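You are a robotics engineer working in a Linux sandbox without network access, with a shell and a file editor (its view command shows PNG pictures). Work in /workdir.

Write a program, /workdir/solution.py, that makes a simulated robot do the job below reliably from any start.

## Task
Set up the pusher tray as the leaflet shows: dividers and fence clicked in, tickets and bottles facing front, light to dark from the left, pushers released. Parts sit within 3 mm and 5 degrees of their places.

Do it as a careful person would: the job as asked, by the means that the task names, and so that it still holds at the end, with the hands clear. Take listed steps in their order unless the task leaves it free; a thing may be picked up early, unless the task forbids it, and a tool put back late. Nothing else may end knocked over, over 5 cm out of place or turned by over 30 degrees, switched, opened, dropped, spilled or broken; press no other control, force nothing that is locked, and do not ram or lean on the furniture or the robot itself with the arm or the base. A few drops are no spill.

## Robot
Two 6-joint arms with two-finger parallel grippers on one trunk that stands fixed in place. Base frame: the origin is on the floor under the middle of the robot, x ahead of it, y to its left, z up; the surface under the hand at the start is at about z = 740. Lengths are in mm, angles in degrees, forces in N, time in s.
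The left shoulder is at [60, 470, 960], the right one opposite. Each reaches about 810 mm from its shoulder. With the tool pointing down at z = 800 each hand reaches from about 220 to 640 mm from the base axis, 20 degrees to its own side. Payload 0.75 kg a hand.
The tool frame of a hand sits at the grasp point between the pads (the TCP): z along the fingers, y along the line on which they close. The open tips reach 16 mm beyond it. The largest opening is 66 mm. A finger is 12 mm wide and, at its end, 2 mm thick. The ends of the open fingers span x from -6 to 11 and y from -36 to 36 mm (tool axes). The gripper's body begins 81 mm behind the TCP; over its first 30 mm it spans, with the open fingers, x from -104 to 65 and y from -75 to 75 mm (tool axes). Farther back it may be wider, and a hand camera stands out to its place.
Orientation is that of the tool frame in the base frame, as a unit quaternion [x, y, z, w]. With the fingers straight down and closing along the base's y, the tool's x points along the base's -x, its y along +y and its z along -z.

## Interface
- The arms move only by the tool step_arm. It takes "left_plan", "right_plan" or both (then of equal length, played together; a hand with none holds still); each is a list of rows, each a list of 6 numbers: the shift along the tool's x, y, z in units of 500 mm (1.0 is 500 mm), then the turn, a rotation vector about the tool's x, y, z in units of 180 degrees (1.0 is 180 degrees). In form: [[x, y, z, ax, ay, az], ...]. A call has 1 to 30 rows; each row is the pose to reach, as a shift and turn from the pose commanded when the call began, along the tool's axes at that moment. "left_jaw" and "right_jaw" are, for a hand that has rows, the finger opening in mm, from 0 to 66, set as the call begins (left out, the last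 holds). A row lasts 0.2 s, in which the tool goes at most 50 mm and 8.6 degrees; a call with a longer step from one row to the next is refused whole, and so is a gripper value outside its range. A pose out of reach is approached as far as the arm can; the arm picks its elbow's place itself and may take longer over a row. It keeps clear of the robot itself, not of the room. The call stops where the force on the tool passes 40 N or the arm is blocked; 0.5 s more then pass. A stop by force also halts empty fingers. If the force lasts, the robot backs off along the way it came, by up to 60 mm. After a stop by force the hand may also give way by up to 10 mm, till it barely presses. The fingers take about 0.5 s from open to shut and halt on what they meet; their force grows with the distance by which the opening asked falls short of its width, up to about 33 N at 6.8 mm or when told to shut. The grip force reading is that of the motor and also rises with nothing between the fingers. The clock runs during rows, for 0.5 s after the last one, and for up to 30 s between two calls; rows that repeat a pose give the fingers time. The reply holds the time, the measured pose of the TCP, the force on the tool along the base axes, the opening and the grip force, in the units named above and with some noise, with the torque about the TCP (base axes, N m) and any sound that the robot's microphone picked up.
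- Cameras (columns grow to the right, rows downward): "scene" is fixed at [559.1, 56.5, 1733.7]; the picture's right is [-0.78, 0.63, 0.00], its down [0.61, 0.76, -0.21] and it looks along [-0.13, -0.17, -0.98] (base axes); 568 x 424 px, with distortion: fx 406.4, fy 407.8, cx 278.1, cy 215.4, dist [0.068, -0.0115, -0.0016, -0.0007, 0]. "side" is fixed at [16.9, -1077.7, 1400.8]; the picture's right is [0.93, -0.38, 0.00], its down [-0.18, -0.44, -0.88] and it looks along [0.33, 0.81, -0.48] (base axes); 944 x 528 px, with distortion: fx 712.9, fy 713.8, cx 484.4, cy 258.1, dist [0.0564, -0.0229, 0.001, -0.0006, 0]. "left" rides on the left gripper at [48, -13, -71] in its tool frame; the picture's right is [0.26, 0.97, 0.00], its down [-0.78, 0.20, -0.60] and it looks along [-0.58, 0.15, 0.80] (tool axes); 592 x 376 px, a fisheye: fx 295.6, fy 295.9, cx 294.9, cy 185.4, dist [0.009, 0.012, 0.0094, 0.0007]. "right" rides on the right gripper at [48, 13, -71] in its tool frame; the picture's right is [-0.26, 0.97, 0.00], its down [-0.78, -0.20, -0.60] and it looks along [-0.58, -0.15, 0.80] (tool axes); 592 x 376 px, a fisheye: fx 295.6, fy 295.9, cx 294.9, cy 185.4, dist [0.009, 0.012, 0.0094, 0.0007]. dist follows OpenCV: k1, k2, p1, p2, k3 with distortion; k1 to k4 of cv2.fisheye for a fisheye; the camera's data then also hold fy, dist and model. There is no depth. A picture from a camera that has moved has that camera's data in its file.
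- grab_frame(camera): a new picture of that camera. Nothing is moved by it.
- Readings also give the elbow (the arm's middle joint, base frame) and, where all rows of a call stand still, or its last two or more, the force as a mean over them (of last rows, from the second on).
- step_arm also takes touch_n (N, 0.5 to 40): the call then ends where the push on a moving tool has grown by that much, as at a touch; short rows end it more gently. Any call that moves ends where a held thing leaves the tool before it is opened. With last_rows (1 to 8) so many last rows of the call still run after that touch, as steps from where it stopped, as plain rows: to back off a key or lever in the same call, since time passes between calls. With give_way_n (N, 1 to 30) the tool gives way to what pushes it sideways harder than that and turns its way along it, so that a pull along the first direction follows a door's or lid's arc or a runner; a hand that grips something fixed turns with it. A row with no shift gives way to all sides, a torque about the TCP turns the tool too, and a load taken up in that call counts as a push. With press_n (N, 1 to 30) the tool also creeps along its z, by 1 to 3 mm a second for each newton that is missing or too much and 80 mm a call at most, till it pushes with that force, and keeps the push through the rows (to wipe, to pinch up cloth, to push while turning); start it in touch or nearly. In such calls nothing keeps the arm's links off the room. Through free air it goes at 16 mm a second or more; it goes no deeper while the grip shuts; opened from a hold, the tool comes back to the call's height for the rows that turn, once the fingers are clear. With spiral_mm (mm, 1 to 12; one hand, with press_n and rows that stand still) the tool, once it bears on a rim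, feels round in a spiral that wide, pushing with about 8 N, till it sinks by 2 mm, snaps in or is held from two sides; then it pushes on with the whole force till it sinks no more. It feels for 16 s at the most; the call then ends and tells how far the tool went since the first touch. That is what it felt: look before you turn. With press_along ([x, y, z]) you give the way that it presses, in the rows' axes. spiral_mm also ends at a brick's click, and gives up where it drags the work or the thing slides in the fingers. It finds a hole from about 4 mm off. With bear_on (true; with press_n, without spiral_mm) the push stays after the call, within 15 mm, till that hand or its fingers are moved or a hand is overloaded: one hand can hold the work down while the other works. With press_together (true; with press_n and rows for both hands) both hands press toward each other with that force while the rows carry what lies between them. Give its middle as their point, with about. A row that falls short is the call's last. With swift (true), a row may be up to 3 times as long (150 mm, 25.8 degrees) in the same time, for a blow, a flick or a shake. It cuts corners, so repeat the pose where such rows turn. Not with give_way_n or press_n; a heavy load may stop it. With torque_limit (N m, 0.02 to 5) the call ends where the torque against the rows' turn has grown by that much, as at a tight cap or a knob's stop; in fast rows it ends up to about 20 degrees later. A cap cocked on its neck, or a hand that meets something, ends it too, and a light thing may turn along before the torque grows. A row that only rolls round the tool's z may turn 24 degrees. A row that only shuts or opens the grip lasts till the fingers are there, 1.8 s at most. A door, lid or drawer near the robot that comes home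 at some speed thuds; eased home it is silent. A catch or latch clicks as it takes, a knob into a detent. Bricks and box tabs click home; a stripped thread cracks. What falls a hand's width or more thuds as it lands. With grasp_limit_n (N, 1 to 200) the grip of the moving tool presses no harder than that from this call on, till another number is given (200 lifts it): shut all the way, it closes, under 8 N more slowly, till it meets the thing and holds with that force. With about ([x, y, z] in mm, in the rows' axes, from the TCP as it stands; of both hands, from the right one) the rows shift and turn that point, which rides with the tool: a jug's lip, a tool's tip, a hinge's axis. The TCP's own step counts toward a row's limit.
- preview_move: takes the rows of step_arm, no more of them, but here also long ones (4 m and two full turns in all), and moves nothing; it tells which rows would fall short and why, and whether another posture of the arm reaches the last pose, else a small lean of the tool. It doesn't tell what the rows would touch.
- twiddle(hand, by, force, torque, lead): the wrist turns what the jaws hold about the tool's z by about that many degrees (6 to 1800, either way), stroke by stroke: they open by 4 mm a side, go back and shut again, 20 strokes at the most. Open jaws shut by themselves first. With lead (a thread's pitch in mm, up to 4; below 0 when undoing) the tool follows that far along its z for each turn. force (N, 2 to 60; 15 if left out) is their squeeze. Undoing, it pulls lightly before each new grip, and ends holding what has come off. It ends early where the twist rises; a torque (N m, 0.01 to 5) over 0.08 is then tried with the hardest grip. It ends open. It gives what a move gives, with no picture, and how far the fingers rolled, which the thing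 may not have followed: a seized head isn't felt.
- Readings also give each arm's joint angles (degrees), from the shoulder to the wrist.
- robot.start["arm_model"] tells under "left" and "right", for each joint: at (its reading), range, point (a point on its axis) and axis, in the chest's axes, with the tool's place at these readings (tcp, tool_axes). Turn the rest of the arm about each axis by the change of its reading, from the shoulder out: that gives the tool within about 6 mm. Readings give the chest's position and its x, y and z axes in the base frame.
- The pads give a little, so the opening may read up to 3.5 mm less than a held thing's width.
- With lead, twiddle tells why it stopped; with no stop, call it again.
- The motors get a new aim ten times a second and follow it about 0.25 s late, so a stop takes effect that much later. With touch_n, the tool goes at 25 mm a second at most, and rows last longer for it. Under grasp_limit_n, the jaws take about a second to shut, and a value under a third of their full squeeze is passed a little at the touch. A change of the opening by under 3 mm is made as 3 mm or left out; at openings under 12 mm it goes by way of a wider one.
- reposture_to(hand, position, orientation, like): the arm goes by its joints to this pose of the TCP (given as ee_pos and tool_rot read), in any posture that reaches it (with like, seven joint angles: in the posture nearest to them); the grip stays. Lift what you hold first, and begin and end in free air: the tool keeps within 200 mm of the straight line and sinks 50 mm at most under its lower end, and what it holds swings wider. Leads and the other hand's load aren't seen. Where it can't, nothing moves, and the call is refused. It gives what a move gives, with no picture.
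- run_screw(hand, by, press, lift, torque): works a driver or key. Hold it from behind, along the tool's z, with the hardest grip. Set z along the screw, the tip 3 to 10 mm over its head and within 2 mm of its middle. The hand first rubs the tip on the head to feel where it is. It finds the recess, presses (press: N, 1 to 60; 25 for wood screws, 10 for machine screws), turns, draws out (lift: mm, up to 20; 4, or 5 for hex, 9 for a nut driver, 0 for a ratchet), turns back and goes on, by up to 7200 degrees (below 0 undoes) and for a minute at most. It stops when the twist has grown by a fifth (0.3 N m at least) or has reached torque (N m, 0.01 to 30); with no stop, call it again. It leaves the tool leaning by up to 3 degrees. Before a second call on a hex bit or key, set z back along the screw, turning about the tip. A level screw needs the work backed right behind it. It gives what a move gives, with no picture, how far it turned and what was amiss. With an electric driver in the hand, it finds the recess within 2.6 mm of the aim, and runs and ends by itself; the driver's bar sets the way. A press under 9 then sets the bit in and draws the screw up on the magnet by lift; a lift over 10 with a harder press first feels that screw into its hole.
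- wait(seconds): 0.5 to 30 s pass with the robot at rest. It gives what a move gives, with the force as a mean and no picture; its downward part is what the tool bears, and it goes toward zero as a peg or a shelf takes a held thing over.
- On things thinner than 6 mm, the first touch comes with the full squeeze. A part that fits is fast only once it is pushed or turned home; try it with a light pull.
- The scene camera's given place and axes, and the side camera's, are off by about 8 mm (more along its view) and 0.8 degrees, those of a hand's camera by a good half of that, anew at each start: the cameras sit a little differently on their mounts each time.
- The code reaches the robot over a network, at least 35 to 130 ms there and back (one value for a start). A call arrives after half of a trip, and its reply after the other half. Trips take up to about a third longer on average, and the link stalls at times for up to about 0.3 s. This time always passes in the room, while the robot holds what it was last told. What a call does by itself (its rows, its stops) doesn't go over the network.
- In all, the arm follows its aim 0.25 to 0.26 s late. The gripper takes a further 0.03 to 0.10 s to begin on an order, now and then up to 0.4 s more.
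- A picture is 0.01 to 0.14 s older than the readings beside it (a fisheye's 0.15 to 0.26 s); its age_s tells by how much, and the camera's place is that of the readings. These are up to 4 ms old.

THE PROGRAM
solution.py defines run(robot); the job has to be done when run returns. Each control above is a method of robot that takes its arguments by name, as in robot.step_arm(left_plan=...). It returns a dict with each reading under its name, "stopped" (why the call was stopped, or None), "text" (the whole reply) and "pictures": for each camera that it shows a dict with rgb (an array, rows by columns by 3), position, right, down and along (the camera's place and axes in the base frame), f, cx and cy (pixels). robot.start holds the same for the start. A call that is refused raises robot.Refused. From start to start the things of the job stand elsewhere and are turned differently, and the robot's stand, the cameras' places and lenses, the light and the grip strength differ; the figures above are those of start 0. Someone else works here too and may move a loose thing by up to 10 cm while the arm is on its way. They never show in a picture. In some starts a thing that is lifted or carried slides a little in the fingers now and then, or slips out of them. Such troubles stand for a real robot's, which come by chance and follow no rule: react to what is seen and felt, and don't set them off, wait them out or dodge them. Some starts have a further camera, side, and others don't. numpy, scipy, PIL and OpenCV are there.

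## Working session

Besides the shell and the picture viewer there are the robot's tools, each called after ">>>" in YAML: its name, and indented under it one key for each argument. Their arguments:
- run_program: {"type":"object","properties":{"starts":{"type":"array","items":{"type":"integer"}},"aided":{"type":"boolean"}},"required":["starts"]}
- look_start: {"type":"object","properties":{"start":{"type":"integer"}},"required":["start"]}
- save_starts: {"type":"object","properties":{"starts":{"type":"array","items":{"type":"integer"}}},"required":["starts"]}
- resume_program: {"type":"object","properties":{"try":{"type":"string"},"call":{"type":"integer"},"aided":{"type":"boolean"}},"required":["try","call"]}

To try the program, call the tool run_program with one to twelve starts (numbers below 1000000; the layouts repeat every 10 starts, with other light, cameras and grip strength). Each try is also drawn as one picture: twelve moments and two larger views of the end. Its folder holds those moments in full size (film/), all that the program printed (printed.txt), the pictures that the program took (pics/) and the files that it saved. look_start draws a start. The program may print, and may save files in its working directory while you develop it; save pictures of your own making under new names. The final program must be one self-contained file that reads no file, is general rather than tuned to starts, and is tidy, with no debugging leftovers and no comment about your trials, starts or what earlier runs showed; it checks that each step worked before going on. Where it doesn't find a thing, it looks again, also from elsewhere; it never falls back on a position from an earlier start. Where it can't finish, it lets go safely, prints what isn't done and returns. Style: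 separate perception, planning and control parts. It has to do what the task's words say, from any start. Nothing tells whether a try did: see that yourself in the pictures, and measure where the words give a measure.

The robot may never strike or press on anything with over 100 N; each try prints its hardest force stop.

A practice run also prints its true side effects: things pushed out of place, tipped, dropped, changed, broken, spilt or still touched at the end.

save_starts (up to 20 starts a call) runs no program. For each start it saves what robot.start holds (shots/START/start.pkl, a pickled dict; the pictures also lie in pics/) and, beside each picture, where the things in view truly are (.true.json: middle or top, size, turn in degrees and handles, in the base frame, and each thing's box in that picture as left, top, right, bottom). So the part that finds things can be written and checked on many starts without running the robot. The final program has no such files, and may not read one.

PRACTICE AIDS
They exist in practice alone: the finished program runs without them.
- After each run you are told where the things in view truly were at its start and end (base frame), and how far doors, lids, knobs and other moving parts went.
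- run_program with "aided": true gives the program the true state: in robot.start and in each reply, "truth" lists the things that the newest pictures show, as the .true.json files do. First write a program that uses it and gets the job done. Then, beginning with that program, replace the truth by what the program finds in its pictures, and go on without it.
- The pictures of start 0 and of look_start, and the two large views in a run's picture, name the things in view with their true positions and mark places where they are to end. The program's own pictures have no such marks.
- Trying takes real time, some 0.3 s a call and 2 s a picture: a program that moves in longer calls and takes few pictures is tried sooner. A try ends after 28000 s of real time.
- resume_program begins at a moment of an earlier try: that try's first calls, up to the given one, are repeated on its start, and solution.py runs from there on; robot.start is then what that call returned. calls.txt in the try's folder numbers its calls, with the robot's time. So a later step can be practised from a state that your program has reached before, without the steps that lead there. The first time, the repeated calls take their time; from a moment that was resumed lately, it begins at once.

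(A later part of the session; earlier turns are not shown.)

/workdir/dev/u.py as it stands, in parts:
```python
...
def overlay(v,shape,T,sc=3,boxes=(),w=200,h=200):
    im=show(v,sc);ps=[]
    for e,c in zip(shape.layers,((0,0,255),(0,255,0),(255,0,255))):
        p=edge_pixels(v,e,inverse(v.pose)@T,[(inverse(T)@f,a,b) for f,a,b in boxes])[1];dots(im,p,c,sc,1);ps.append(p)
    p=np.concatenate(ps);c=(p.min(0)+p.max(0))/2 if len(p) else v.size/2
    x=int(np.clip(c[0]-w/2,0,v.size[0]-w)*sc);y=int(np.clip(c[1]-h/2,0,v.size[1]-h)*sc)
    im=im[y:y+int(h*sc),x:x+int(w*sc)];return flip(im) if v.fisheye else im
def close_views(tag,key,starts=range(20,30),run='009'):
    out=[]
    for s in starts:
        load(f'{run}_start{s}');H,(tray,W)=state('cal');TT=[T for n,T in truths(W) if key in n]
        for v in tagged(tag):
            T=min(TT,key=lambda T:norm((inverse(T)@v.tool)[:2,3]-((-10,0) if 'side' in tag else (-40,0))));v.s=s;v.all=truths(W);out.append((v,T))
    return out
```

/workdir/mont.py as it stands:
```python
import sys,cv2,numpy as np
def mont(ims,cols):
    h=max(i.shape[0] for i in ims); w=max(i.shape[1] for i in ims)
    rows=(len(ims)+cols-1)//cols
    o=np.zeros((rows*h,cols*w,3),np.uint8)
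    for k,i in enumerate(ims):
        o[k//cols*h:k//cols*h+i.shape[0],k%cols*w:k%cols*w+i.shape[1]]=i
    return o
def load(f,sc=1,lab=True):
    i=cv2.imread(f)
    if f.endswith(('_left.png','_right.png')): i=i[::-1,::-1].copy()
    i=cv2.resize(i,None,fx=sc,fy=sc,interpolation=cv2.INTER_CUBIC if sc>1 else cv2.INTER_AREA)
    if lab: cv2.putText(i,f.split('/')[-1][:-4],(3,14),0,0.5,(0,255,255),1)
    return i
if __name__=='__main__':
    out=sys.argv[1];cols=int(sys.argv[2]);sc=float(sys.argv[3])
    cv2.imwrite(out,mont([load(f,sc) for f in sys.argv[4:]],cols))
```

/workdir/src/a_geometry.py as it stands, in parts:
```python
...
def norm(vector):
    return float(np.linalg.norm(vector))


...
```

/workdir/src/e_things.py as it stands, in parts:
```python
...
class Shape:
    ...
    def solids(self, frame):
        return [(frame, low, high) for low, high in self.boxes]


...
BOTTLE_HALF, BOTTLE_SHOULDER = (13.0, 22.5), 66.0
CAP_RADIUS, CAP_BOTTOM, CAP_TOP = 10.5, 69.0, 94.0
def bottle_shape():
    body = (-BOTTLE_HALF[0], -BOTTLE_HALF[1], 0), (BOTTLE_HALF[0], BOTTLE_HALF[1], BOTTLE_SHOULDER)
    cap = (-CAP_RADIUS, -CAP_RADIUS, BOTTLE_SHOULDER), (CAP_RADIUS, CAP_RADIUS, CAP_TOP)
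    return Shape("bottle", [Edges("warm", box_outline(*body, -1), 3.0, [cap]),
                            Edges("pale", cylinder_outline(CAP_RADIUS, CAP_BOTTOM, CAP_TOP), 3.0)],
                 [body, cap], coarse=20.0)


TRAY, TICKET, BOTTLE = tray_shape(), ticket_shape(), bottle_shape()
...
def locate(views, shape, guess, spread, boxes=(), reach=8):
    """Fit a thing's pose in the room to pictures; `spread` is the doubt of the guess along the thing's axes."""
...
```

```bash
cd /workdir && cat src/d_fingers.py src/e_things.py src/g_hand.py
```

```text
# One finger in the tool's frame; y counts outward from the face of its tip.
FINGER_TIP_NEAR, FINGER_TIP_FAR = (7.6, 0.05, 16.4), (-2.1, -0.1, 16.0)
FINGER_BACK = ((7.26, 1.79, 17.07), (17.4, 22.8, -31.6))
FINGER_FRONT = ((-2.1, -0.1, 16.0), (-24.17, 6.17, -45.16))
FINGER_HULLS = (
    [(7.6, 0, 16.5), (-2.1, 0, 16.2), (7.3, 1.8, 17.1), (-2.1, 1.8, 16.5), (19.5, 27.2, -42), (17, 5.5, -42),
     (-28.5, 7.3, -57), (-28.5, 20, -57), (-5, 26, -42)],
    [(19, 5.5, -40), (19, 25.5, -40), (24, 5.5, -44), (24, 25.5, -44), (25, 6, -51), (25, 25.5, -51), (23, 7, -57),
     (23, 26, -57), (16, 7, -62), (16, 27, -62), (-30, 7.5, -62), (-30, 26, -62), (-30, 7.5, -75), (-30, 26, -75)])
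# The hand cameras on their mounts, in the tool's frame, before calibration.
MOUNTS = {"left": pose((47.7, -12.6, -70.7), turn((-31.16, -23.98, 72.42))),
          "right": pose((48.3, 12.6, -70.8), turn((-25.68, -33.40, 100.78)))}


def finger_points(points, opening, side):
    return (np.array(points, float) + (0, opening / 2, 0)) * (1, side, 1)


def finger_edges(opening):
    edges = []
    for side in (1, -1):
        for ends, bright, trim in (((FINGER_TIP_NEAR, FINGER_TIP_FAR), (0, -side, 0), 0.15),
                                   (FINGER_BACK, (1, side, 1), 0.04), (FINGER_FRONT, (0, -side, 0), 0.04)):
            start, end = finger_points(ends, opening, side)
            edges.append((start + trim * (end - start), end - trim * (end - start), bright, ()))
    return Edges("shade", edges, 1.2)


def finger_mask(view, mount, opening, margin=3):
    """Pixels that the fingers hide, with a margin."""
    mask = np.zeros(view.rgb.shape[:2], np.uint8)
    parts = np.linspace(0, 1, 9)[:, None]
    for side in (1, -1):
        for hull in FINGER_HULLS:
            corners = carry(inverse(mount), finger_points(hull, opening, side))
            flat = (corners[:, :2] / np.maximum(corners[:, 2:], 1.0)).astype(np.float32)
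            ring = corners[cv2.convexHull(flat, returnPoints=False)[:, 0]]
            outline = np.concatenate([a + parts * (b - a) for a, b in zip(ring, np.roll(ring, -1, axis=0))])
            cv2.fillPoly(mask, [np.round(view.project(outline)).astype(np.int32)], 1)
    return cv2.dilate(mask, cv2.getStructuringElement(cv2.MORPH_ELLIPSE, (2 * margin + 1,) * 2))


def calibrate_mount(hand, shots):
    """True place of a hand's camera in the tool's frame, from pictures of the fingers at known openings."""
    def place(x):
        return inverse(MOUNTS[hand] @ nudge(x))

    for view, _ in shots:
        view.images["shade"] = np.minimum(view.images["grey"], 160)
    parts = [(view, finger_edges(opening), place, ()) for view, opening in shots]
    fit = fit_edges(parts, (3, 3, 6, 0.35, 0.35, 0.35), reaches=(40, 30, 20, 12, 6, 3, 2, 2), least_step=8)
    return MOUNTS[hand] @ nudge(fit.x), fit.share


# ======================================================================================
# Perception: the shapes of the things
# ======================================================================================

TABLE = 740.0
UP, DOWN = (0, 0, 1), (0, 0, -1)


class Shape:
    """A kind of thing, in a frame at the middle of its underside: its edges and the boxes that it fills.

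    `coarse` is the spacing of edge points in a search, and `slides` are shifts at which a fit can stick wrongly.
    """

    def __init__(self, name, layers, boxes, coarse, slides=()):
        self.name, self.layers, self.coarse, self.slides = name, layers, coarse, slides
        self.boxes = [(np.array(low, float), np.array(high, float)) for low, high in boxes]
        self.radius = max(np.linalg.norm(edges.points[:, :2], axis=1).max() for edges in layers) + 3
        self.height = max(high[2] for _, high in self.boxes)

    def solids(self, frame):
        return [(frame, low, high) for low, high in self.boxes]


# The tray's x runs from its front to its back, its y to the left.
TRAY_HALF, TRAY_TOP = (108.8, 91.8), 18.0
LANES = (52.0, 0.0, -52.0)
PUSHER_FRONT, PUSHER_THICK, PUSHER_HALF, PUSHER_TOP = 74.2, 3.0, 14.9, 71.8


def tray_shape():
    (length, width), top = TRAY_HALF, TRAY_TOP
    edges = box_outline((-length, -width, 0), (length, width, top))
    edges.append(((-length, 5 - width, top), (-length, width - 5, top), (-1, 0, -1), [(-1, 0, 0)]))
    boxes = []
    for lane in LANES:
        for side in (1, -1):
            edges.append(((-63.8, lane + 4 * side, top), (71.2, lane + 4 * side, top), (0, -side, 0), [UP]))
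        edges += 2 * [((-64.8, lane - 3, top), (-64.8, lane + 3, top), (1, 0, 0), [UP])]
        low = np.array((PUSHER_FRONT, lane - PUSHER_HALF, top))
        high = np.array((PUSHER_FRONT + PUSHER_THICK, lane + PUSHER_HALF, PUSHER_TOP))
        edges += box_outline(low + (0, 0, 5), high, -1, skip=[DOWN])
        boxes += [(low - (1, 1, 0), high + 1), (low - (0, 1, 0), (PUSHER_FRONT + 20, high[1] + 1, top + 12))]
    return Shape("tray", [Edges("grey", edges, 4.0, boxes)], boxes + [((-length, -width, 0), (length, width, top))],
                 coarse=30.0, slides=(-36, -24, -12, 12, 24, 36))


# Dividers, the fence and tickets are flat: their x runs along them.
RAIL_HALF, FOOT_HALF, FOOT_TOP = 80.0, 5.0, 6.0
DIVIDER_TOP, FENCE_TOP = 38.0, 46.0
TICKET_HALF, TICKET_TOP = (21.0, 2.0), 42.0


def rail_shape(name, top, rim_half, rim_low=None):
    """A clear blade on a white foot; with `rim_low`, it has a red rim from there up."""
    foot = (-RAIL_HALF, -FOOT_HALF, 0), (RAIL_HALF, FOOT_HALF, FOOT_TOP)
    sides = top_outline(foot[0][:2], foot[1][:2], FOOT_TOP)
    rim = (-RAIL_HALF, -rim_half, rim_low or top - 1), (RAIL_HALF, rim_half, top)
    layers = [Edges("pale", sides[0::2], 5.0, [rim]), Edges("pale", 3 * sides[1::2], 3.0, [rim])]
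    if rim_low:
        outline = box_outline(*rim, -1)
        layers.append(Edges("red", outline + 4 * [edge for edge in outline if edge[0][0] == edge[1][0]], 5.0))
    else:
        layers.append(Edges("pale", top_outline(rim[0][:2], rim[1][:2], top), 8.0))
    return Shape(name, layers, [foot, ((-RAIL_HALF, -rim_half, 0), rim[1])], coarse=20.0, slides=(-14, -7, 7, 14))


def ticket_shape(sunk=17.0):
    (length, width), top = TICKET_HALF, TICKET_TOP
    edges = box_outline((-length, -width, sunk), (length, width, top), -1, skip=[DOWN])
    return Shape("ticket", [Edges("warm", edges, 2.0)], [((-length, -width, 0), (length, width, top))], coarse=9.0)


# A bottle's front looks along its -x.
BOTTLE_HALF, BOTTLE_SHOULDER = (13.0, 22.5), 66.0
CAP_RADIUS, CAP_BOTTOM, CAP_TOP = 10.5, 69.0, 94.0


def bottle_shape():
    body = (-BOTTLE_HALF[0], -BOTTLE_HALF[1], 0), (BOTTLE_HALF[0], BOTTLE_HALF[1], BOTTLE_SHOULDER)
    cap = (-CAP_RADIUS, -CAP_RADIUS, BOTTLE_SHOULDER), (CAP_RADIUS, CAP_RADIUS, CAP_TOP)
    return Shape("bottle", [Edges("warm", box_outline(*body, -1), 3.0, [cap]),
                            Edges("pale", cylinder_outline(CAP_RADIUS, CAP_BOTTOM, CAP_TOP), 3.0)],
                 [body, cap], coarse=20.0)


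TRAY, TICKET, BOTTLE = tray_shape(), ticket_shape(), bottle_shape()
DIVIDER, FENCE = rail_shape("divider", DIVIDER_TOP, 1.5), rail_shape("fence", FENCE_TOP, 2.0, FENCE_TOP - 5)


# ======================================================================================
# Perception: finding and measuring things
# ======================================================================================

def locate(views, shape, guess, spread, boxes=(), reach=8):
    """Fit a thing's pose in the room to pictures; `spread` is the doubt of the guess along the thing's axes."""
    boxes = [(inverse(guess) @ frame, low, high) for frame, low, high in boxes]
    parts = [(view, edges, lambda x, placed=inverse(view.pose) @ guess: placed @ nudge(x), boxes)
             for view in views for edges in shape.layers]
    reaches = [value for value in (20, 16, 12, 8, 5, 3) if value <= reach] + [2, 2]
    best = first = fit_edges(parts, spread, None, reaches)
    for slide in shape.slides if first.share < 0.93 else ():
        if abs(first.x[0] + slide) < 4 * spread[0]:
            fit = fit_edges(parts, spread, first.x + (slide, 0, 0, 0, 0, 0), reaches[-5:])
            best = fit if fit.share > best.share + 0.01 else best
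    best.pose = guess @ nudge(best.x)
    return best


def likely_places(views, shape, frame, half, yaws, most, step=3.0, blur=1.8):
    """The best supported poses of a thing about a frame, with their support, best first."""
    sweeps = [sweep(view, shape, frame, half, yaws, step, blur) for view in views]
    xs, ys = sweeps[0][:2]
    support, count = (sum(each[i] for each in sweeps) for i in (2, 3))
    score = support / (count + 0.3 * count.max() / len(views) + 1)
    best, turned = score.max(axis=0), score.argmax(axis=0)
    places = []
    for _ in range(most):
        i, j = np.unravel_index(best.argmax(), best.shape)
        place = flat_pose(xs[i], ys[j], 0, yaws[turned[i, j]])
        places.append((frame @ place, float(best[i, j])))
        local = carry(inverse(place), np.stack(np.meshgrid(xs, ys, [0], indexing="ij"), -1)[:, :, 0])
        best[(np.abs(local[..., :2]) < np.max([high[:2] for _, high in shape.boxes], axis=0) + 8).all(axis=-1)] = -1
    return places


ARM_ERROR_SPREAD = np.r_[2, 1.2, 1.2, 3.5, 3.5, 3, 3, 3, 1.2, 1.2, 3, 0.3, 0.3, 0.3, 2, 2, 2, 0.3, 0.3, 0.3]


def calibrate_arms(hands, sightings, tray):
    """Errors of the arms, and the tray's place, from sightings (hand, joint angles, tray in the tool's frame)."""
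    count = len(ARM_ERROR_SPREAD)
    spread = np.r_[np.tile(ARM_ERROR_SPREAD, len(hands)), 30, 30, 10]
    noise = np.array([0.7, 0.7, 0.7, 0.25, 0.25, 0.25])

    def unpack(x):
        links = {hand: hand.read_links.with_errors(x[i * count:(i + 1) * count]) for i, hand in enumerate(hands)}
        return links, tray @ flat_pose(x[-3], x[-2], 0, x[-1])

    def misses(x):
        links, place = unpack(x)
        back = inverse(place)
        return np.concatenate([as_six(back @ links[hand].forward(angles) @ seen) / noise
                               for hand, angles, seen in sightings])

    x = np.zeros(len(spread))
    for stage in range(4):
        miss, slopes = jacobian(misses, x)
        size = np.repeat((miss.reshape(-1, 6) ** 2).mean(axis=1), 6)
        weight = 1 / (1 + size / 4) if stage > 1 else np.ones(len(miss))
        x -= np.linalg.solve(slopes.T @ (slopes * weight[:, None]) + np.diag(spread ** -2.0),
                             slopes.T @ (miss * weight) + x / spread ** 2)
    return unpack(x) + (misses(x).reshape(-1, 6) * noise,)


# ======================================================================================
# Control: moving one hand
# ======================================================================================

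JOINT_STIFFNESS = np.array([1.0, 2.1, 2.1, 0.55, 0.55, 0.26])     # N m per degree
LONGEST_STRETCH = 584.0                                           # from the shoulder to the wrist
ROW_UNITS = np.array([500.0] * 3 + [180.0] * 3)


class Trouble(Exception):
    """A step did not work out."""


class Hand:
    """One arm with its gripper and camera. Poses are true ones, as far as the calibration knows.

    The joints are soft and have friction: each trails its command by a lag, which lies at one end
    of a band while the joint moves. The commands given here lead the wanted angles by that lag.
    """

    def __init__(self, robot, side):
        self.robot, self.side = robot, side
        self.sign = 1 if side == "left" else -1
        self.read_links = Linkage(robot.start["arm_model"][side], pose(robot.start["chest position"]))
        self.links = self.read_links
        self.mount = MOUNTS[side]
        self.take(robot.start)
        self.commanded = self.angles.copy()
        self.mid_lag = np.zeros(6)
        self.heard = ""

    def take(self, reply):
        """Take over the readings of a reply."""
        angles = np.array(reply[self.side + "_joint angles"], float)[self.read_links.moving]
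        tool, rates = self.read_links.rates(angles)
        miss = np.array(reply[self.side + "_ee_pos"]) - tool[:3, 3]
        self.angles = angles + rates[:3].T @ np.linalg.solve(rates[:3] @ rates[:3].T + 25 * np.eye(3), miss)
        self.opening = reply[self.side + "_gripper_width"]
        self.squeeze = reply[self.side + "_finger_force"]
        self.force = np.array(reply.get(self.side + "_mean force", reply[self.side + "_wrist_force"]))

    @property
    def tool(self):
        return self.links.forward(self.angles)

    def play(self, angles):
        """Half the width of each joint's friction band."""
        points = self.read_links.chain(angles)[1]
        reach = norm((points[4] - points[1])[:2])
        return np.array([0.25, np.interp(reach, (350, 500, 560), (0.55, 0.77, 1.0)), 0.4, 0.11, 0.08, 0.22])

    def posture(self, goal, margin=0.0):
        """Joint angles for a pose of the tool, with the elbow up and the wrist bent down; None if there are none."""
        if self.links.stretch(goal) > LONGEST_STRETCH + 25:
            return None
        toward = goal[:3, 3] - self.links.wrist_back * goal[:3, 2] - self.links.shoulder
        seed = np.array([-self.sign * np.degrees(np.arctan2(toward[1], toward[0])), 25, 70, 0, 70, 0])
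        seed[5] = turn_vector(inverse(self.links.forward(seed)) @ goal)[2] * self.roll_sense()
        angles = self.links.solve(goal, seed)
        if angles is None:
            return None
        angles = wrap(angles)
        return angles if self.allowed(angles, margin) else None

    def roll_sense(self):
        return np.sign(self.read_links.axes[5] @ self.read_links.home_tool[:3, 2])

    def allowed(self, angles, margin=0.0):
        low, high = self.read_links.limits.T
        return bool((angles > low + 3).all() and (angles < high - 3).all()
                    and abs(angles[3]) < 100 and angles[4] > 12
                    and self.read_links.stretch(self.read_links.forward(angles)) < LONGEST_STRETCH - margin)

    def reaches(self, *goals, margin=0.0):
        return all(self.posture(goal, margin) is not None for goal in goals)

    def course(self, goals, pace):
        """Joint angles, one set for a row, that lead the tool along straight lines through the goals."""
        course, start = [], self.angles
        for goal in goals:
            end = self.posture(goal, -4.0)
            if end is None:
                raise Trouble("the %s hand cannot reach %s" % (self.side, np.round(goal[:3, 3])))
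            first = self.links.forward(start)
            count = int(max(1, np.ceil(norm(goal[:3, 3] - first[:3, 3]) / pace),
                            np.ceil(np.abs(end - start).max() / min(7.0, 1.0 + pace / 4))))
            for part in np.arange(1, count + 1) / count:
                between = start + part * (end - start)
                straight = self.links.forward(between)
                straight[:3, 3] = first[:3, 3] + part * (goal[:3, 3] - first[:3, 3])
                angles = self.links.solve(straight, between)
                course.append(angles if angles is not None and self.allowed(angles, -6.0) else between)
            start = end
        return course

    def send(self, commands, jaw=None, hold=1, **options):
        """Play joint commands as rows; tells why the arm was stopped, if it was."""
        aims, last = [], self.commanded
        for command in commands:
            step = as_six(inverse(self.read_links.forward(last)) @ self.read_links.forward(command))
            count = int(max(1, np.ceil(norm(step[:3]) / 46), np.ceil(norm(step[3:]) / 8.0)))
            aims += [last + (command - last) * part / count for part in range(1, count + 1)]
            last = command
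        aims += [last] * hold
        self.heard = ""
        while aims:
            back = inverse(self.read_links.forward(self.commanded))
            steps = [as_six(back @ self.read_links.forward(aim)) for aim in aims[:30]]
            count = next((i for i, step in enumerate(steps) if i and norm(step[3:]) > 150), len(steps))
            options[self.side + "_plan"] = [(step / ROW_UNITS).tolist() for step in steps[:count]]
            if jaw is not None:
                options[self.side + "_jaw"] = float(jaw)
            reply = self.robot.step_arm(**options)
            self.take(reply)
            self.heard += " ".join(str(value) for key, value in reply.items() if "sound" in key or "heard" in key)
            self.commanded, aims = aims[count - 1], aims[count:]
            if reply["stopped"]:
                if "measured one" in reply["text"]:
                    self.commanded = self.angles.copy()
                return reply["stopped"]
        return None

    def follow(self, course, jaw=None, hold=1, free=True, **options):
        """Lead the joints through a course of angles. `free` says that nothing else holds the tool back."""
        steps = np.diff([self.angles] + course, axis=0)
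        travel = np.abs(steps).sum(axis=0)
        senses = np.sign(steps) * (travel > 0.06)
        stopped = self.send([angles + self.mid_lag + sense * self.play(angles)
                             for angles, sense in zip(course, senses)], jaw, hold, **options)
        if free and not stopped:
            surprise = self.commanded - self.angles - senses[-1] * self.play(self.angles) - self.mid_lag
            self.mid_lag += (0.7 if travel.max() > 10 else 0.3) * np.abs(senses[-1]) * surprise
        return stopped

    def move(self, *goals, pace=35.0, jaw=None, within=None, **options):
        """Go through the goals; with `within`, correct the last pose till it is that near (mm)."""
        stopped = self.follow(self.course(goals, pace), jaw, **options)
        for _ in range(4 if within else 0):
            if stopped or self.miss(goals[-1]) < within:
                break
            stopped = self.follow(self.course(goals[-1:], 10.0), **options)
        if stopped:
            raise Trouble("the %s arm was stopped: %s" % (self.side, stopped))

    def miss(self, goal):
        """How far the tool is off a pose, in mm; height counts less, and a degree as a mm."""
        tool = self.tool
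        return norm(np.r_[(tool - goal)[:3, 3] * (1, 1, 0.4), turn_vector(inverse(goal) @ tool)])

    def lean(self, force, goal=None, rows=3, **options):
        """Press with a force (base axes, N) on what the tool touches, from where it is or from a goal."""
        angles = self.angles if goal is None else self.links.solve(goal, self.angles)
        torque = np.degrees(self.links.rates(angles)[1][:3].T @ force) / 1000
        command = angles + self.mid_lag + np.tanh(torque / 0.2) * self.play(angles) + torque / JOINT_STIFFNESS
        first = self.commanded
        return self.send([first + (command - first) * part / rows for part in range(1, rows + 1)], **options)

    def grip(self, opening, rows=3, **options):
        self.send([], opening, rows, **options)

    def settle_in(self, goal):
        """Go to a pose by the robot's own means, after which its commanded pose is known exactly."""
        angles = self.posture(goal)
        aim = self.read_links.forward(angles)
        like = np.zeros(7)
        like[self.read_links.moving] = angles
        self.take(self.robot.reposture_to(hand=self.side, position=aim[:3, 3].tolist(), like=like.tolist(),
                                          orientation=Rotation.from_matrix(aim[:3, :3]).as_quat().tolist()))
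        self.commanded = angles

    def look(self, masked=True):
        view = View(self.robot.grab_frame(camera=self.side)["pictures"][self.side])
        view.pose = self.tool @ self.mount
        if masked:
            view.blocked = finger_mask(view, self.mount, self.opening)
        return view
```

```bash
cd /workdir && cat dev/rec.py dev/common.py dev/u.py dev/e1.py dev/e2.py dev/e3.py
```

```text
import pickle, sys, traceback, zlib, base64
np.set_printoptions(precision=2,suppress=True,linewidth=200)
class Rec:
    def __init__(s,robot,n=0):
        s.r=robot;s.start=robot.start;s.Refused=robot.Refused;s.n=n;s.log=[];s.notes=[];s.truth=robot.start.get('truth');s.hands=[]
    def __getattr__(s,name):
        if name.startswith('__'): raise AttributeError(name)
        f=getattr(s.r,name)
        def g(**k):
            o=f(**k);s.n+=1;s.last=o
            if 'truth' in o: s.truth=o['truth']
            d={a:b for a,b in o.items() if a not in('pictures','text')}
            if name=='grab_frame':
                d['pic']={a:b for a,b in o['pictures'][k['camera']].items() if a!='rgb'}
                for h in s.hands:
                    if h.side==k['camera']: d.update(tool=h.tool,mount=h.mount,opening=h.opening,angles=h.angles)
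            else: d.pop('truth',None)
            s.log.append((s.n,name,k,d))
            return o
        return g
    def note(s,tag,**k): s.notes.append((s.n,tag,k))
    def save(s): pickle.dump(({a:b for a,b in s.start.items() if a!='pictures'},s.log,s.notes),open('log.pkl','wb'))
def thing_pose(t): return flat_pose(t['centre'][0],t['centre'][1],t['foot_top_z'][0],t['yaw']+90)
def run(robot):
    rec=Rec(robot)
    try: experiment(rec)
    except Exception: print(traceback.format_exc()[-1500:])
    rec.save()


def P(*a): print(*[np.round(x,2) if isinstance(x,(np.ndarray,float)) else x for x in a])
def down(x,y,z,yaw=0.0,pitch=0.0,lean=0.0): return shift(x,y,z)@spin(z=yaw)@spin(lean,-pitch,0)@FINGERS_DOWN
def park(h): return down(330,h.sign*400,1060)
def aimed(hand,target,distance,bearing,slant,roll=0.0):
    sight=pose(target)@spin(z=bearing)@spin(y=-slant)@FINGERS_DOWN@spin(z=roll)
    return sight@shift(z=-distance)@spin(y=20)@pose(-hand.mount[:3,3])
def tray_views(h,tray,count=9):
    target=carry(tray,(0,0,TRAY_TOP));t=target-h.links.shoulder;b0=np.degrees(np.arctan2(t[1],t[0]));C=[]
    for b in(-40,-20,0,20,40):
        for sl in(8,25,42):
            for d in(230,290):
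                for roll in(-70,-35,0,35,70):
                    T=aimed(h,target,d,b0+b,sl,roll)
                    q=h.posture(T,15) if T[2,3]>885 and T[0,3]<520 and -T[2,2]>.8 and T[0,2]>-.25 else None
                    if q is not None and q[4]>30:C.append((T,q))
    Q=np.array([q for _,q in C])*(2,1,1,1,1,.6)
    ch=[int(np.argmin(np.linalg.norm(Q-Q.mean(0),axis=1)))]
    while len(ch)<count: ch.append(int(np.linalg.norm(Q[:,None]-Q[ch],axis=2).min(1).argmax()))
    o=ch[:1];ch=ch[1:]
    while ch: o.append(ch.pop(int(np.linalg.norm(Q[ch]-Q[o[-1]],axis=1).argmin())))
    return [C[i][0] for i in o]
def setup(rb):
    H=[Hand(rb,s) for s in('left','right')];rb.hands=H
    for h in H:
        h.settle_in(down(450,h.sign*330,1130,0,60))
        h.grip(66);a=(h.look(False),h.opening);h.grip(30);b=(h.look(False),h.opening)
        h.mount,sh=calibrate_mount(h.side,[a,b]);h.move(park(h),jaw=66)
    sc=View(rb.grab_frame(camera='scene')['pictures']['scene'])
    true=thing_pose([t for t in rb.start['truth'] if t['name']=='pusher tray'][0])
    g,sup=likely_places([sc],TRAY,shift(400,-50,TABLE),(200,200),np.arange(-40,41,4),1,5.0,1.2)[0]
    f=locate([sc],TRAY,g,(10,10,10,1,1,4),reach=3);tray0=tray=flat_pose(*f.pose[:2,3],TABLE,yaw_of(f.pose));P('scene',sup,f.share,as_six(inverse(true)@tray))
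    S=[];used=[];V=[]
    for h in H:
        used.append(h);shs=[]
        for i,T in enumerate(tray_views(h,tray)):
            h.move(T);v=h.look();V.append((h,h.angles,v))
            g=likely_places([v],TRAY,tray,(60,60),np.arange(-12,13,3),1,4.0,4.0)[0][0] if i<2 else tray
            f=locate([v],TRAY,g,(15,15,15,4,4,4),reach=20);shs.append(round(f.share,2))
            if f.share>.75:
                S.append((h,h.angles,inverse(h.tool)@f.pose));links,tray,res=calibrate_arms(used,S,tray0)
                for k in used:k.links=links[k]
        h.move(park(h));P(h.side,shs)
    P('res',np.sqrt((res**2).mean(0)),'tray vs truth',as_six(inverse(true)@tray))
    return H[0],H[1],tray,tray@inverse(true)
def check(rb,tag,state):
    for h in rb.hands:h.robot=None
    rb.note('check '+tag,state=pickle.dumps([[h.__dict__|{'read_links':h.read_links.__dict__,'links':h.links.__dict__} for h in rb.hands],state]))
    for h in rb.hands:h.robot=rb
    P('check',tag,rb.n)
def restore(rb):
    n,b=RESUME;hs,state=pickle.loads(base64.b64decode(b));rb.n=n;rb.hands=[]
    for d in hs:
        h=Hand.__new__(Hand);h.__dict__.update(d);h.robot=rb
        for k in('links','read_links'):
            l=Linkage.__new__(Linkage);l.__dict__.update(d[k]);setattr(h,k,l)
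        rb.hands.append(h)
    return rb.hands[0],rb.hands[1],state
def tell(rb,h,tag,part=None,g=None):
    o=rb.last;ex={a:b for a,b in o.items() if not a.startswith(('left','right','chest','time','stopped','text','pictures','truth'))}
    P(rb.n,tag,as_six(inverse(g)@h.tool@part) if part is not None else '',h.force,h.opening,(o.get('stopped') or '')[:90],ex or '')
import sys,json,glob,os,pickle,time
sys.path.insert(0,'/workdir');os.chdir('/workdir')
for _f in sorted(glob.glob('/workdir/src/*.py')): exec(compile(open(_f).read(),_f,'exec'))
from mont import mont
np.set_printoptions(precision=2,suppress=True,linewidth=200)
def show(c,sc=1.5,gam=1.0):
    im=(255*(c.rgb[...,::-1]/255.)**gam).astype(np.uint8)
    im=cv2.resize(im,None,fx=sc,fy=sc,interpolation=cv2.INTER_CUBIC)
    return im
def dots(im,uv,col=(0,0,255),sc=1.5,r=1):
    for p in (np.asarray(uv).reshape(-1,2)+.5)*sc-.5:
        if np.abs(p).max()<1e4: cv2.circle(im,tuple(np.round(p*16).astype(int)),int(r*16),col,-1,cv2.LINE_AA,4)
def maskline(im,view,sc=1.5):
    for c in cv2.findContours(view.blocked,cv2.RETR_LIST,cv2.CHAIN_APPROX_NONE)[0]: dots(im,c[::4,0],(0,255,255),sc,.7)
def flip(im): return im[::-1,::-1].copy()
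def chest(st): return pose(st['chest position'])
def reading(o,h): return pose(o[h+'_ee_pos'],Rotation.from_quat(o[h+'_tool_rot']).as_matrix())
def load(run):
    global START,LOG,NOTES,RUN
    RUN=glob.glob(f'runs/{run}*')[0] if not os.path.isdir(f'runs/{run}') else f'runs/{run}'
    START,LOG,NOTES=pickle.load(open(RUN+'/log.pkl','rb'))
    global FILES
    fs=sorted(glob.glob(RUN+'/pics/*.png'),key=lambda f:int(os.path.basename(f).split('_')[0]));ns=[n for n,_ in pics()];FILES=dict(zip(ns[::-1],fs[::-1]))
    return LOG
def pics(): return [(n,k['camera']) for n,name,k,d in LOG if name=='grab_frame']
def view(n):
    _,_,k,d=[x for x in LOG if x[0]==n][0]
    v=View(dict(d['pic'],rgb=cv2.imread(FILES[n])[...,::-1]));v.d=d;v.n=n;v.side=k['camera']
    if 'tool' in d: v.tool=d['tool'];v.mount=d['mount'];v.pose=d['tool']@d['mount'];v.blocked=finger_mask(v,d['mount'],d['opening'])
    return v
def lab(im,t): cv2.putText(im,str(t),(3,14),0,0.5,(0,255,255),1);return im
def sheet(ns,cols=3,sc=1,out='v/a.png',gam=1.0):
    cv2.imwrite(out,mont([lab(flip(show(view(n),sc,gam)) if view(n).side in('left','right') else show(view(n),sc,gam),n) for n in ns],cols))
def moves(a,b,h='left'):
    K=Linkage(START['arm_model'][h],chest(START))
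    for n,name,k,d in LOG:
        if a<=n<=b and name=='step_arm' and h+'_plan' in k:
            print(n,len(k[h+'_plan']),np.array(k[h+'_plan'][-1])*ROW_UNITS,'pos',d[h+'_ee_pos'],'q',np.array(d[h+'_joint angles'])[K.moving],'F',d.get(h+'_mean force',d[h+'_wrist_force']),d[h+'_gripper_width'],d['stopped'] or '',{a:b for a,b in d.items() if not a.startswith(('left_','right_','chest','time','stopped','left joints','right joints'))} or '')
def lags(h='left',T=None):
    K=Linkage(START['arm_model'][h],chest(START));q=K.home.copy();T=K.home_tool if T is None else T;out=[]
    for n,name,k,d in LOG:
        if name=='reposture_to' and k['hand']==h: T=pose(k['position'],Rotation.from_quat(k['orientation']).as_matrix())
        elif name=='step_arm' and h+'_plan' in k: T=T@nudge(np.array(k[h+'_plan'][-1])*ROW_UNITS)
        else: continue
        qm=np.array(d[h+'_joint angles'])[K.moving]
        if d['stopped']: T=reading(d,h)
        qc=K.solve(T,qm);out.append((n,qc,qm,d))
    return out
def crop(v,cx,cy,w,h,sc,gam=1.0,pts=None):
    im=show(v,sc,gam)
    if pts is not None: dots(im,pts,sc=sc,r=1)
    im=flip(im);return im[max(0,int((cy-h/2)*sc)):int((cy+h/2)*sc),max(0,int((cx-w/2)*sc)):int((cx+w/2)*sc)]
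def state(tag):
    n,_,k=[x for x in NOTES if x[1]=='check '+tag][-1];hs,st=pickle.loads(k['state']);H={}
    for d in hs:
        h=Hand.__new__(Hand);h.__dict__.update(d)
        for k in('links','read_links'):
            l=Linkage.__new__(Linkage);l.__dict__.update(d[k]);setattr(h,k,l)
        H[h.side]=h
    return H,st
def tagged(tag,side=None): return [v for v in (view(n) for n,t,_ in NOTES if t==tag) if side in(None,v.side)]
def truths(W): return [(t['name'],W@flat_pose(t['centre'][0],t['centre'][1],t['foot_top_z'][0],t['yaw']+90)) for t in START['truth']]
def overlay(v,shape,T,sc=3,boxes=(),w=200,h=200):
    im=show(v,sc);ps=[]
    for e,c in zip(shape.layers,((0,0,255),(0,255,0),(255,0,255))):
        p=edge_pixels(v,e,inverse(v.pose)@T,[(inverse(T)@f,a,b) for f,a,b in boxes])[1];dots(im,p,c,sc,1);ps.append(p)
    p=np.concatenate(ps);c=(p.min(0)+p.max(0))/2 if len(p) else v.size/2
    x=int(np.clip(c[0]-w/2,0,v.size[0]-w)*sc);y=int(np.clip(c[1]-h/2,0,v.size[1]-h)*sc)
    im=im[y:y+int(h*sc),x:x+int(w*sc)];return flip(im) if v.fisheye else im
def close_views(tag,key,starts=range(20,30),run='009'):
    out=[]
    for s in starts:
        load(f'{run}_start{s}');H,(tray,W)=state('cal');TT=[T for n,T in truths(W) if key in n]
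        for v in tagged(tag):
            T=min(TT,key=lambda T:norm((inverse(T)@v.tool)[:2,3]-((-10,0) if 'side' in tag else (-40,0))));v.s=s;v.all=truths(W);out.append((v,T))
    return out
def tell(rb,h,tag,part=None,g=None):
    o=rb.last;ex={a:b for a,b in o.items() if not a.startswith(('left','right','chest','time','stopped','text','pictures','truth'))}
    P(rb.n,tag,as_six(inverse(g)@h.tool@part) if part is not None else '',h.force,h.opening,o.get('stopped') or '',ex or '')
def experiment(rb):
    L,R,tray,W=setup(rb)
    check(rb,'cal',(tray,W))
    D=sorted([W@thing_pose(t) for t in rb.truth if t['name']=='lane divider'],key=lambda T:T[1,3])
    d=D[0];G=down(0,0,36,0,20)
    L.move(down(380,150,950),d@shift(-40,0,90)@G,jaw=40);L.look()
    L.move(d@shift(z=40)@G,within=1.2);L.look()
    L.move(d@G,pace=8,within=1.5);L.look();P(L.miss(d@G))
    L.grip(0,6);P(L.opening,L.squeeze);L.look();part=inverse(G);P(as_six(inverse(d)@L.tool@part))
    L.move(d@shift(z=70)@G,pace=10);P(L.opening,L.squeeze);L.look()
    g=tray@shift(17,78,18)
    L.move(g@shift(z=70)@G);L.look()
    L.move(g@shift(z=8)@G,pace=10,within=1);L.look()
    for p in ((-10,-90,130,90,20),(-90,-70,130,50,10),(10,-70,90,80,25)):
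        T=tray@down(*p)
        if R.reaches(T): R.move(tray@down(p[0],p[1]-40,200,p[3],p[4]),T);R.look()
    check(rb,'over',(tray,W,G,g))
    for z in(4,1,-2,-4,-6,-8):
        L.move(g@shift(z=z)@G,pace=2,free=z>0);tell(rb,L,z,part,g)
    L.look();R.look()
    for F in(4,8,12,16,20,25):
        L.lean(np.array([0,0,-F]),hold=3);tell(rb,L,F,part,g);P([t['centre'] for t in rb.truth if 'div' in t['name'] or 'tray' in t['name']])
    L.look();R.look()
    L.lean(np.zeros(3));tell(rb,L,0,part,g)
    L.grip(20);L.move(g@shift(z=60)@G,pace=10);L.look();R.look()
def experiment(rb):
    L,R,(tray,W)=restore(rb)
    for p in((250,200,930,0,0),(220,200,880,0,10),(330,180,880,0,0),(390,240,870,-102,20),(305,230,860,-102,20),(300,140,860,78,0),(380,120,880,78,0)):
        T=W@down(*p)
        if L.reaches(T): L.move(T);L.look()
    L.move(park(L))
    B=[(t['name'],W@thing_pose(t)) for t in rb.truth if 'bottle' in t['name']]
    R.move(W@down(300,-300,1000));R.look()
    R.move(W@down(230,-300,930,0,10));R.look()
    for k,(i,u) in enumerate(((2,-61),(5,-30))):
        b=B[i][1];G=down(0,0,94,0,10*k)
        R.move(b@shift(-30,0,70)@G,jaw=40);R.look()
        R.move(b@shift(z=30)@G,within=1.2);R.look()
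        R.move(b@G,pace=8,within=1.5);R.look()
        R.grip(0,6);P(R.opening,R.squeeze);R.look();part=inverse(G);P(as_six(inverse(b)@R.tool@part))
        R.move(b@shift(z=110)@G,pace=15);P(R.opening,R.squeeze);R.look()
        g=tray@shift(u,-52,18)
        R.move(g@shift(z=110)@G);R.look()
        R.move(g@shift(z=8)@G,pace=10,within=1);R.look()
        for z in(2,-1,-3): R.move(g@shift(z=z)@G,pace=2,free=z>0);tell(rb,R,z,part,g)
        R.grip(34);R.look();R.move(g@shift(z=60)@G,pace=10);R.look()
        P([(t['centre'],t['yaw'],t['tilt']) for t in rb.truth if 'bottle' in t['name']][i],(inverse(W)@g)[:3,3])
    check(rb,'b',(tray,W))
    g=tray@shift(PUSHER_FRONT+1.5,-52,PUSHER_TOP);G=down(3,0,4,0,0);part=inverse(G)
    R.move(g@shift(z=70)@G,jaw=44);R.look()
    R.move(g@shift(z=20)@G,within=1.2);R.move(g@G,pace=6,within=1.5);R.look()
    R.grip(0,6);tell(rb,R,'grip',part,g)
    for u in(1,2,3,4,6,8,10,14,18,25,35,50):
        R.move(g@shift(-u)@G,pace=3,free=False,hold=2);tell(rb,R,u,part,g)
    R.look();R.grip(44);tell(rb,R,'open',part,g);R.look()
    R.move(g@shift(-50,0,70)@G,pace=10);R.look()
def experiment(rb):
    L,R,tray,W=setup(rb)
    check(rb,'cal',(tray,W))
    def go(h,T,tag,**k):
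        if h.reaches(T): h.move(T,**k);h.look();rb.note(tag)
    for p in((240,190,960,0,5),(390,190,1030,0,-10),(500,190,1010,0,0),(400,300,1000,-90,0),(330,80,960,90,0)): go(L,down(*p),'survey')
    for t in rb.truth:
        T=W@thing_pose(t)
        if 'divider' in t['name']: go(L,T@down(-45,0,130,0,0),'divider')
    for t in rb.truth:
        T=W@thing_pose(t)
        if 'ticket' in t['name']: go(L,T@down(-45,0,100,0,10),'ticket');go(L,T@down(-10,0,90,-90,20),'ticket side')
    L.move(down(300,250,950),park(L))
    for p in((230,-300,980,0,5),(370,-300,1050,0,-10),(500,-300,1030,0,0),(450,-300,1000,170,0)): go(R,down(*p),'survey')
    for t in rb.truth:
        T=W@thing_pose(t)
        if 'bottle' in t['name']: go(R,T@down(-35,0,150,0,10),'bottle')
```

View /workdir/start0/pics/000_scene.png

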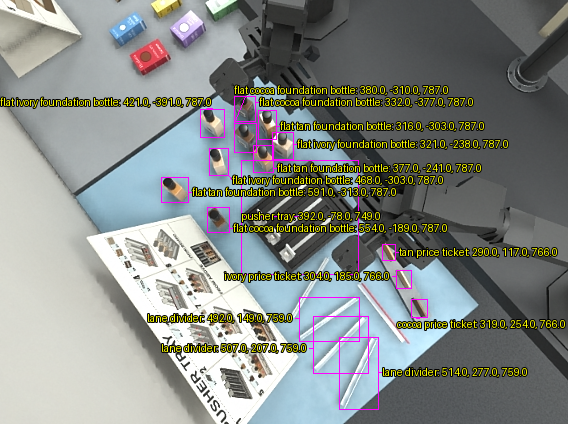

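View /workdir/start0/pics/000_side.png

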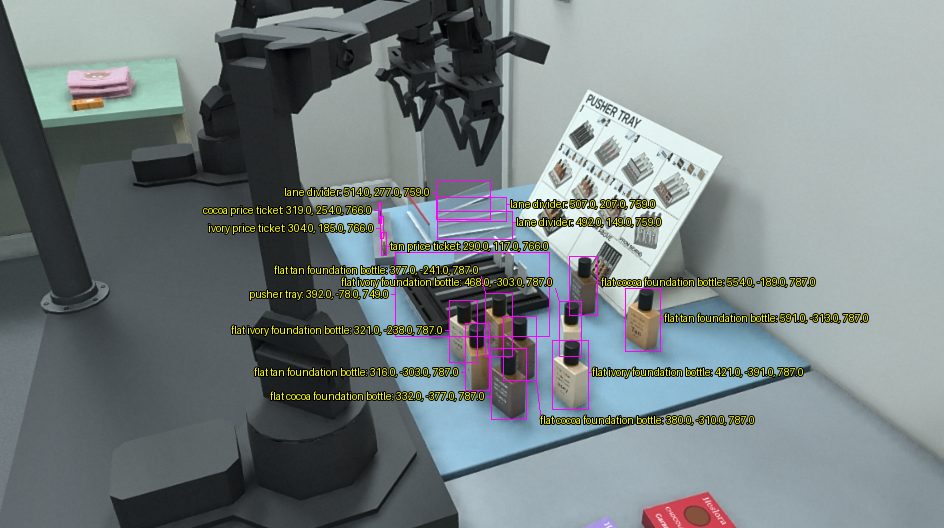

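```bash
cd /workdir && cat > dev/b1.py <<'E'
exec(open('/workdir/dev/u.py').read())
C=close_views('bottle','bottle')
print(len(C))
ims=[]
for v,T in C[::9][:8]:
    ims.append(overlay(v,BOTTLE,T,sc=3,w=130,h=150))
cv2.imwrite('v/a.png',mont(ims,4))
E
python3 dev/b1.py
```

```text
90
```

View /workdir/v/a.png

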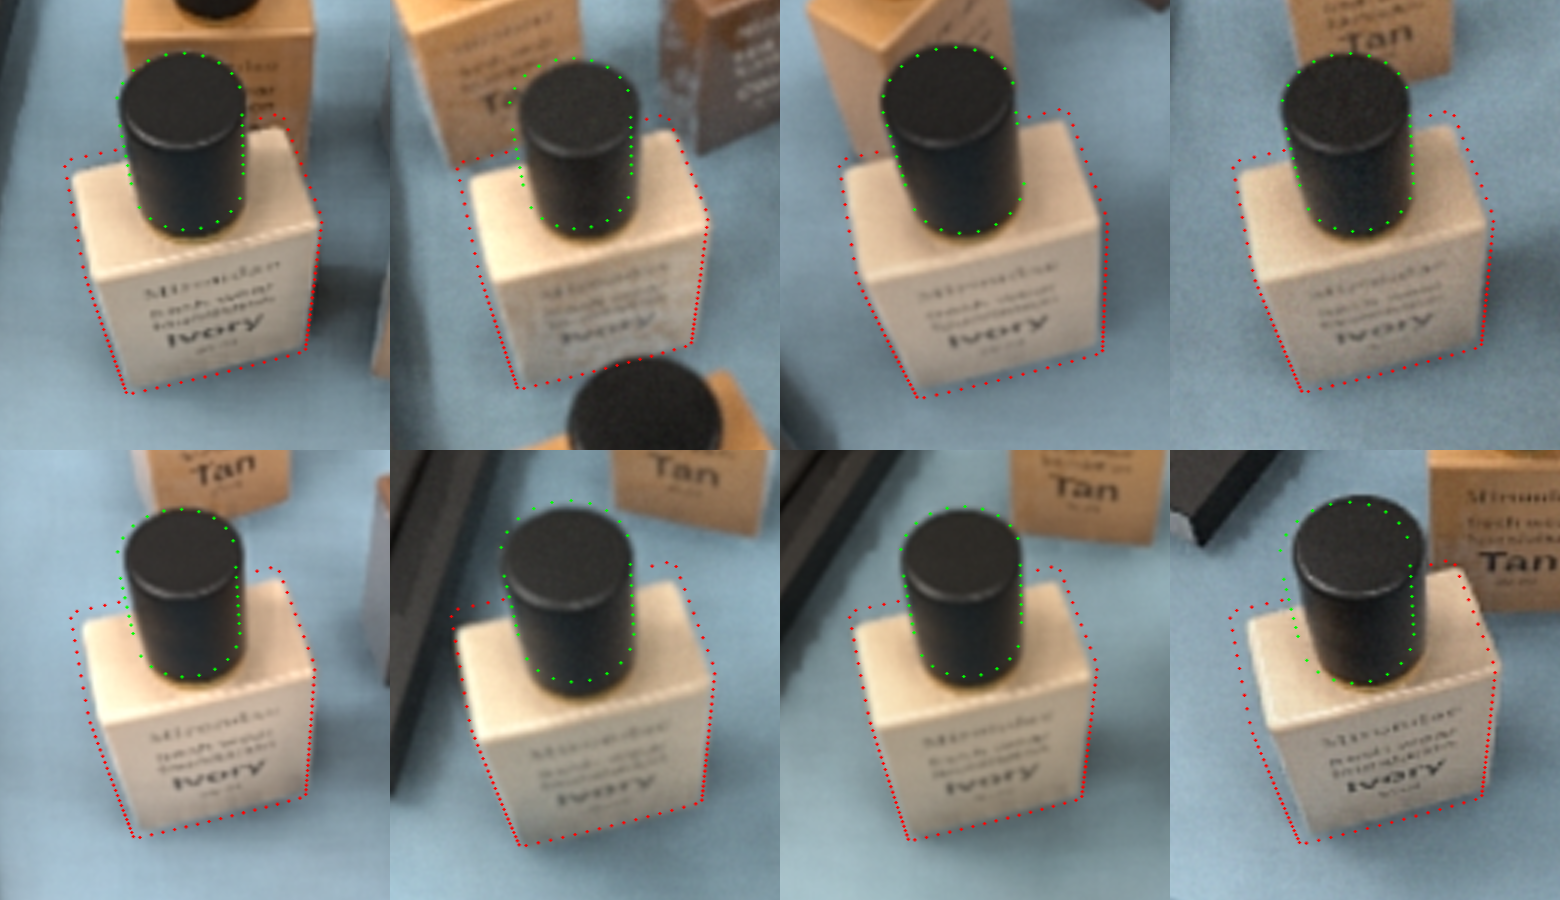

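```bash
cd /workdir && cat > dev/b2.py <<'E'
exec(open('/workdir/dev/u.py').read())
def tune(C,make,params,steps,spread,others=None,rounds=2):
    def score(p):
        globals().update(p);sh=make();r=[];X=[]
        for v,T in C:
            f=locate([v],sh,T,spread,others(v,T) if others else (),reach=5);r.append(f.share);X.append(f.x)
        return np.mean(r),np.mean(X,0),np.std(X,0)
    best=score(params);print(params,best,flush=True)
    for rnd in range(rounds):
        for k,st in steps.items():
            for sg in(-1,1):
                imp=False
                while True:
                    p=dict(params)
                    if isinstance(k,tuple): t=list(p[k[0]]);t[k[1]]=round(t[k[1]]+sg*st,2);p[k[0]]=tuple(t)
                    else: p[k]=round(p[k]+sg*st,2)
                    s=score(p)
                    if s[0]>best[0]+.001: best,params,imp=s,p,True
                    else: break
                if imp:break
        print(params,best,flush=True);steps={k:v/2 for k,v in steps.items()}
if __name__=='__main__':
    C=close_views('bottle','bottle')[::2]
    oth=lambda v,T:[b for n,t in v.all if 'bottle' in n and norm((t-T)[:3,3])>5 for b in BOTTLE.solids(t)]
    tune(C,bottle_shape,dict(BOTTLE_HALF=(13,22.5),BOTTLE_SHOULDER=62,CAP_RADIUS=10.5,CAP_BOTTOM=66,CAP_TOP=94),{'BOTTLE_SHOULDER':1,'CAP_BOTTOM':1,'CAP_RADIUS':.3,('BOTTLE_HALF',0):.4,('BOTTLE_HALF',1):.4},(3,3,1,.4,.4,1),oth)
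E
time python3 dev/b2.py
```

```text
{'BOTTLE_HALF': (13, 22.5), 'BOTTLE_SHOULDER': 62, 'CAP_RADIUS': 10.5, 'CAP_BOTTOM': 66, 'CAP_TOP': 94} (np.float64(0.4309704595115916), array([ 0.9 , -0.33, -0.13, -0.06,  0.02,  0.15]), array([0.76, 0.46, 0.21, 0.14, 0.03, 0.18]))
{'BOTTLE_HALF': (12.6, 22.1), 'BOTTLE_SHOULDER': 59, 'CAP_RADIUS': 10.8, 'CAP_BOTTOM': 62, 'CAP_TOP': 94} (np.float64(0.7920872150368222), array([ 1.69, -0.33,  0.09,  0.03,  0.12,  0.06]), array([0.91, 0.53, 0.21, 0.11, 0.07, 0.19]))
{'BOTTLE_HALF': (12.4, 22.1), 'BOTTLE_SHOULDER': 60.0, 'CAP_RADIUS': 10.8, 'CAP_BOTTOM': 63.0, 'CAP_TOP': 94} (np.float64(0.8682437930390652), array([ 1.56, -0.28, -0.01,  0.05,  0.1 ,  0.09]), array([1.04, 0.57, 0.22, 0.11, 0.06, 0.19]))
real	0m16.664s
user	0m16.472s
sys	0m0.384s
```

```bash
cd /workdir && cat > dev/b3.py <<'E'
__name__='x';exec(open('/workdir/dev/b2.py').read())
C=close_views('bottle','bottle')[::2]
oth=lambda v,T:[b for n,t in v.all if 'bottle' in n and norm((t-T)[:3,3])>5 for b in BOTTLE.solids(t)]
p=dict(BOTTLE_HALF=(12.4,22.1),BOTTLE_SHOULDER=60,CAP_RADIUS=10.8,CAP_BOTTOM=63,CAP_TOP=94)
tune(C,bottle_shape,p,{'CAP_TOP':1,'BOTTLE_SHOULDER':1,'CAP_BOTTOM':1,'CAP_RADIUS':.2,('BOTTLE_HALF',0):.4,('BOTTLE_HALF',1):.4},(4,4,3,1,1,2),oth)
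globals().update(p);B=bottle_shape()
ims=[]
for v,T in C[::5][:8]:
    f=locate([v],B,T,(4,4,3,1,1,2),oth(v,T));print(f.x,f.share)
    ims.append(overlay(v,B,f.pose,sc=3,w=130,h=150))
cv2.imwrite('v/a.png',mont(ims,4))
E
time python3 dev/b3.py
```

```text
{'BOTTLE_HALF': (12.4, 22.1), 'BOTTLE_SHOULDER': 60, 'CAP_RADIUS': 10.8, 'CAP_BOTTOM': 63, 'CAP_TOP': 94} (np.float64(0.8486513712455228), array([ 1.94, -0.22, -1.13,  0.14, -0.02,  0.21]), array([1.23, 0.59, 0.9 , 0.18, 0.26, 0.32]))
{'BOTTLE_HALF': (12.4, 22.1), 'BOTTLE_SHOULDER': 60, 'CAP_RADIUS': 10.8, 'CAP_BOTTOM': 63, 'CAP_TOP': 92} (np.float64(0.9612921494175576), array([ 1.52, -0.13, -0.09,  0.21,  0.27,  0.26]), array([1.03, 0.59, 0.53, 0.19, 0.14, 0.31]))
{'BOTTLE_HALF': (12.2, 22.1), 'BOTTLE_SHOULDER': 60.5, 'CAP_RADIUS': 10.8, 'CAP_BOTTOM': 63, 'CAP_TOP': 92.5} (np.float64(0.9711922111049137), array([ 1.52, -0.18, -0.53,  0.18,  0.32,  0.19]), array([1.03, 0.62, 0.59, 0.14, 0.15, 0.32]))
[ 1.62 -0.53 -1.65  0.11 -0.23  0.67] 0.8125
[ 0.8  -0.9   0.49  0.38  0.   -0.13] 0.8823529411764706
[ 2.94  0.94  0.05  0.09  0.24 -0.28] 0.8490566037735849
[ 1.59 -0.09 -0.01  0.06  0.12  0.07] 0.9029126213592233
[ 0.8  -0.41 -0.74 -0.11  0.48  0.57] 0.8947368421052632
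[ 0.01 -0.42 -0.22  0.21  0.27  0.12] 0.9122807017543859
[ 0.6  -0.02 -0.93  0.49 -0.01 -0.09] 0.8736842105263158
[ 3.91  1.13 -2.02  0.22 -0.05  0.72] 0.7280701754385965
real	0m15.137s
user	0m14.906s
sys	0m0.436s
```

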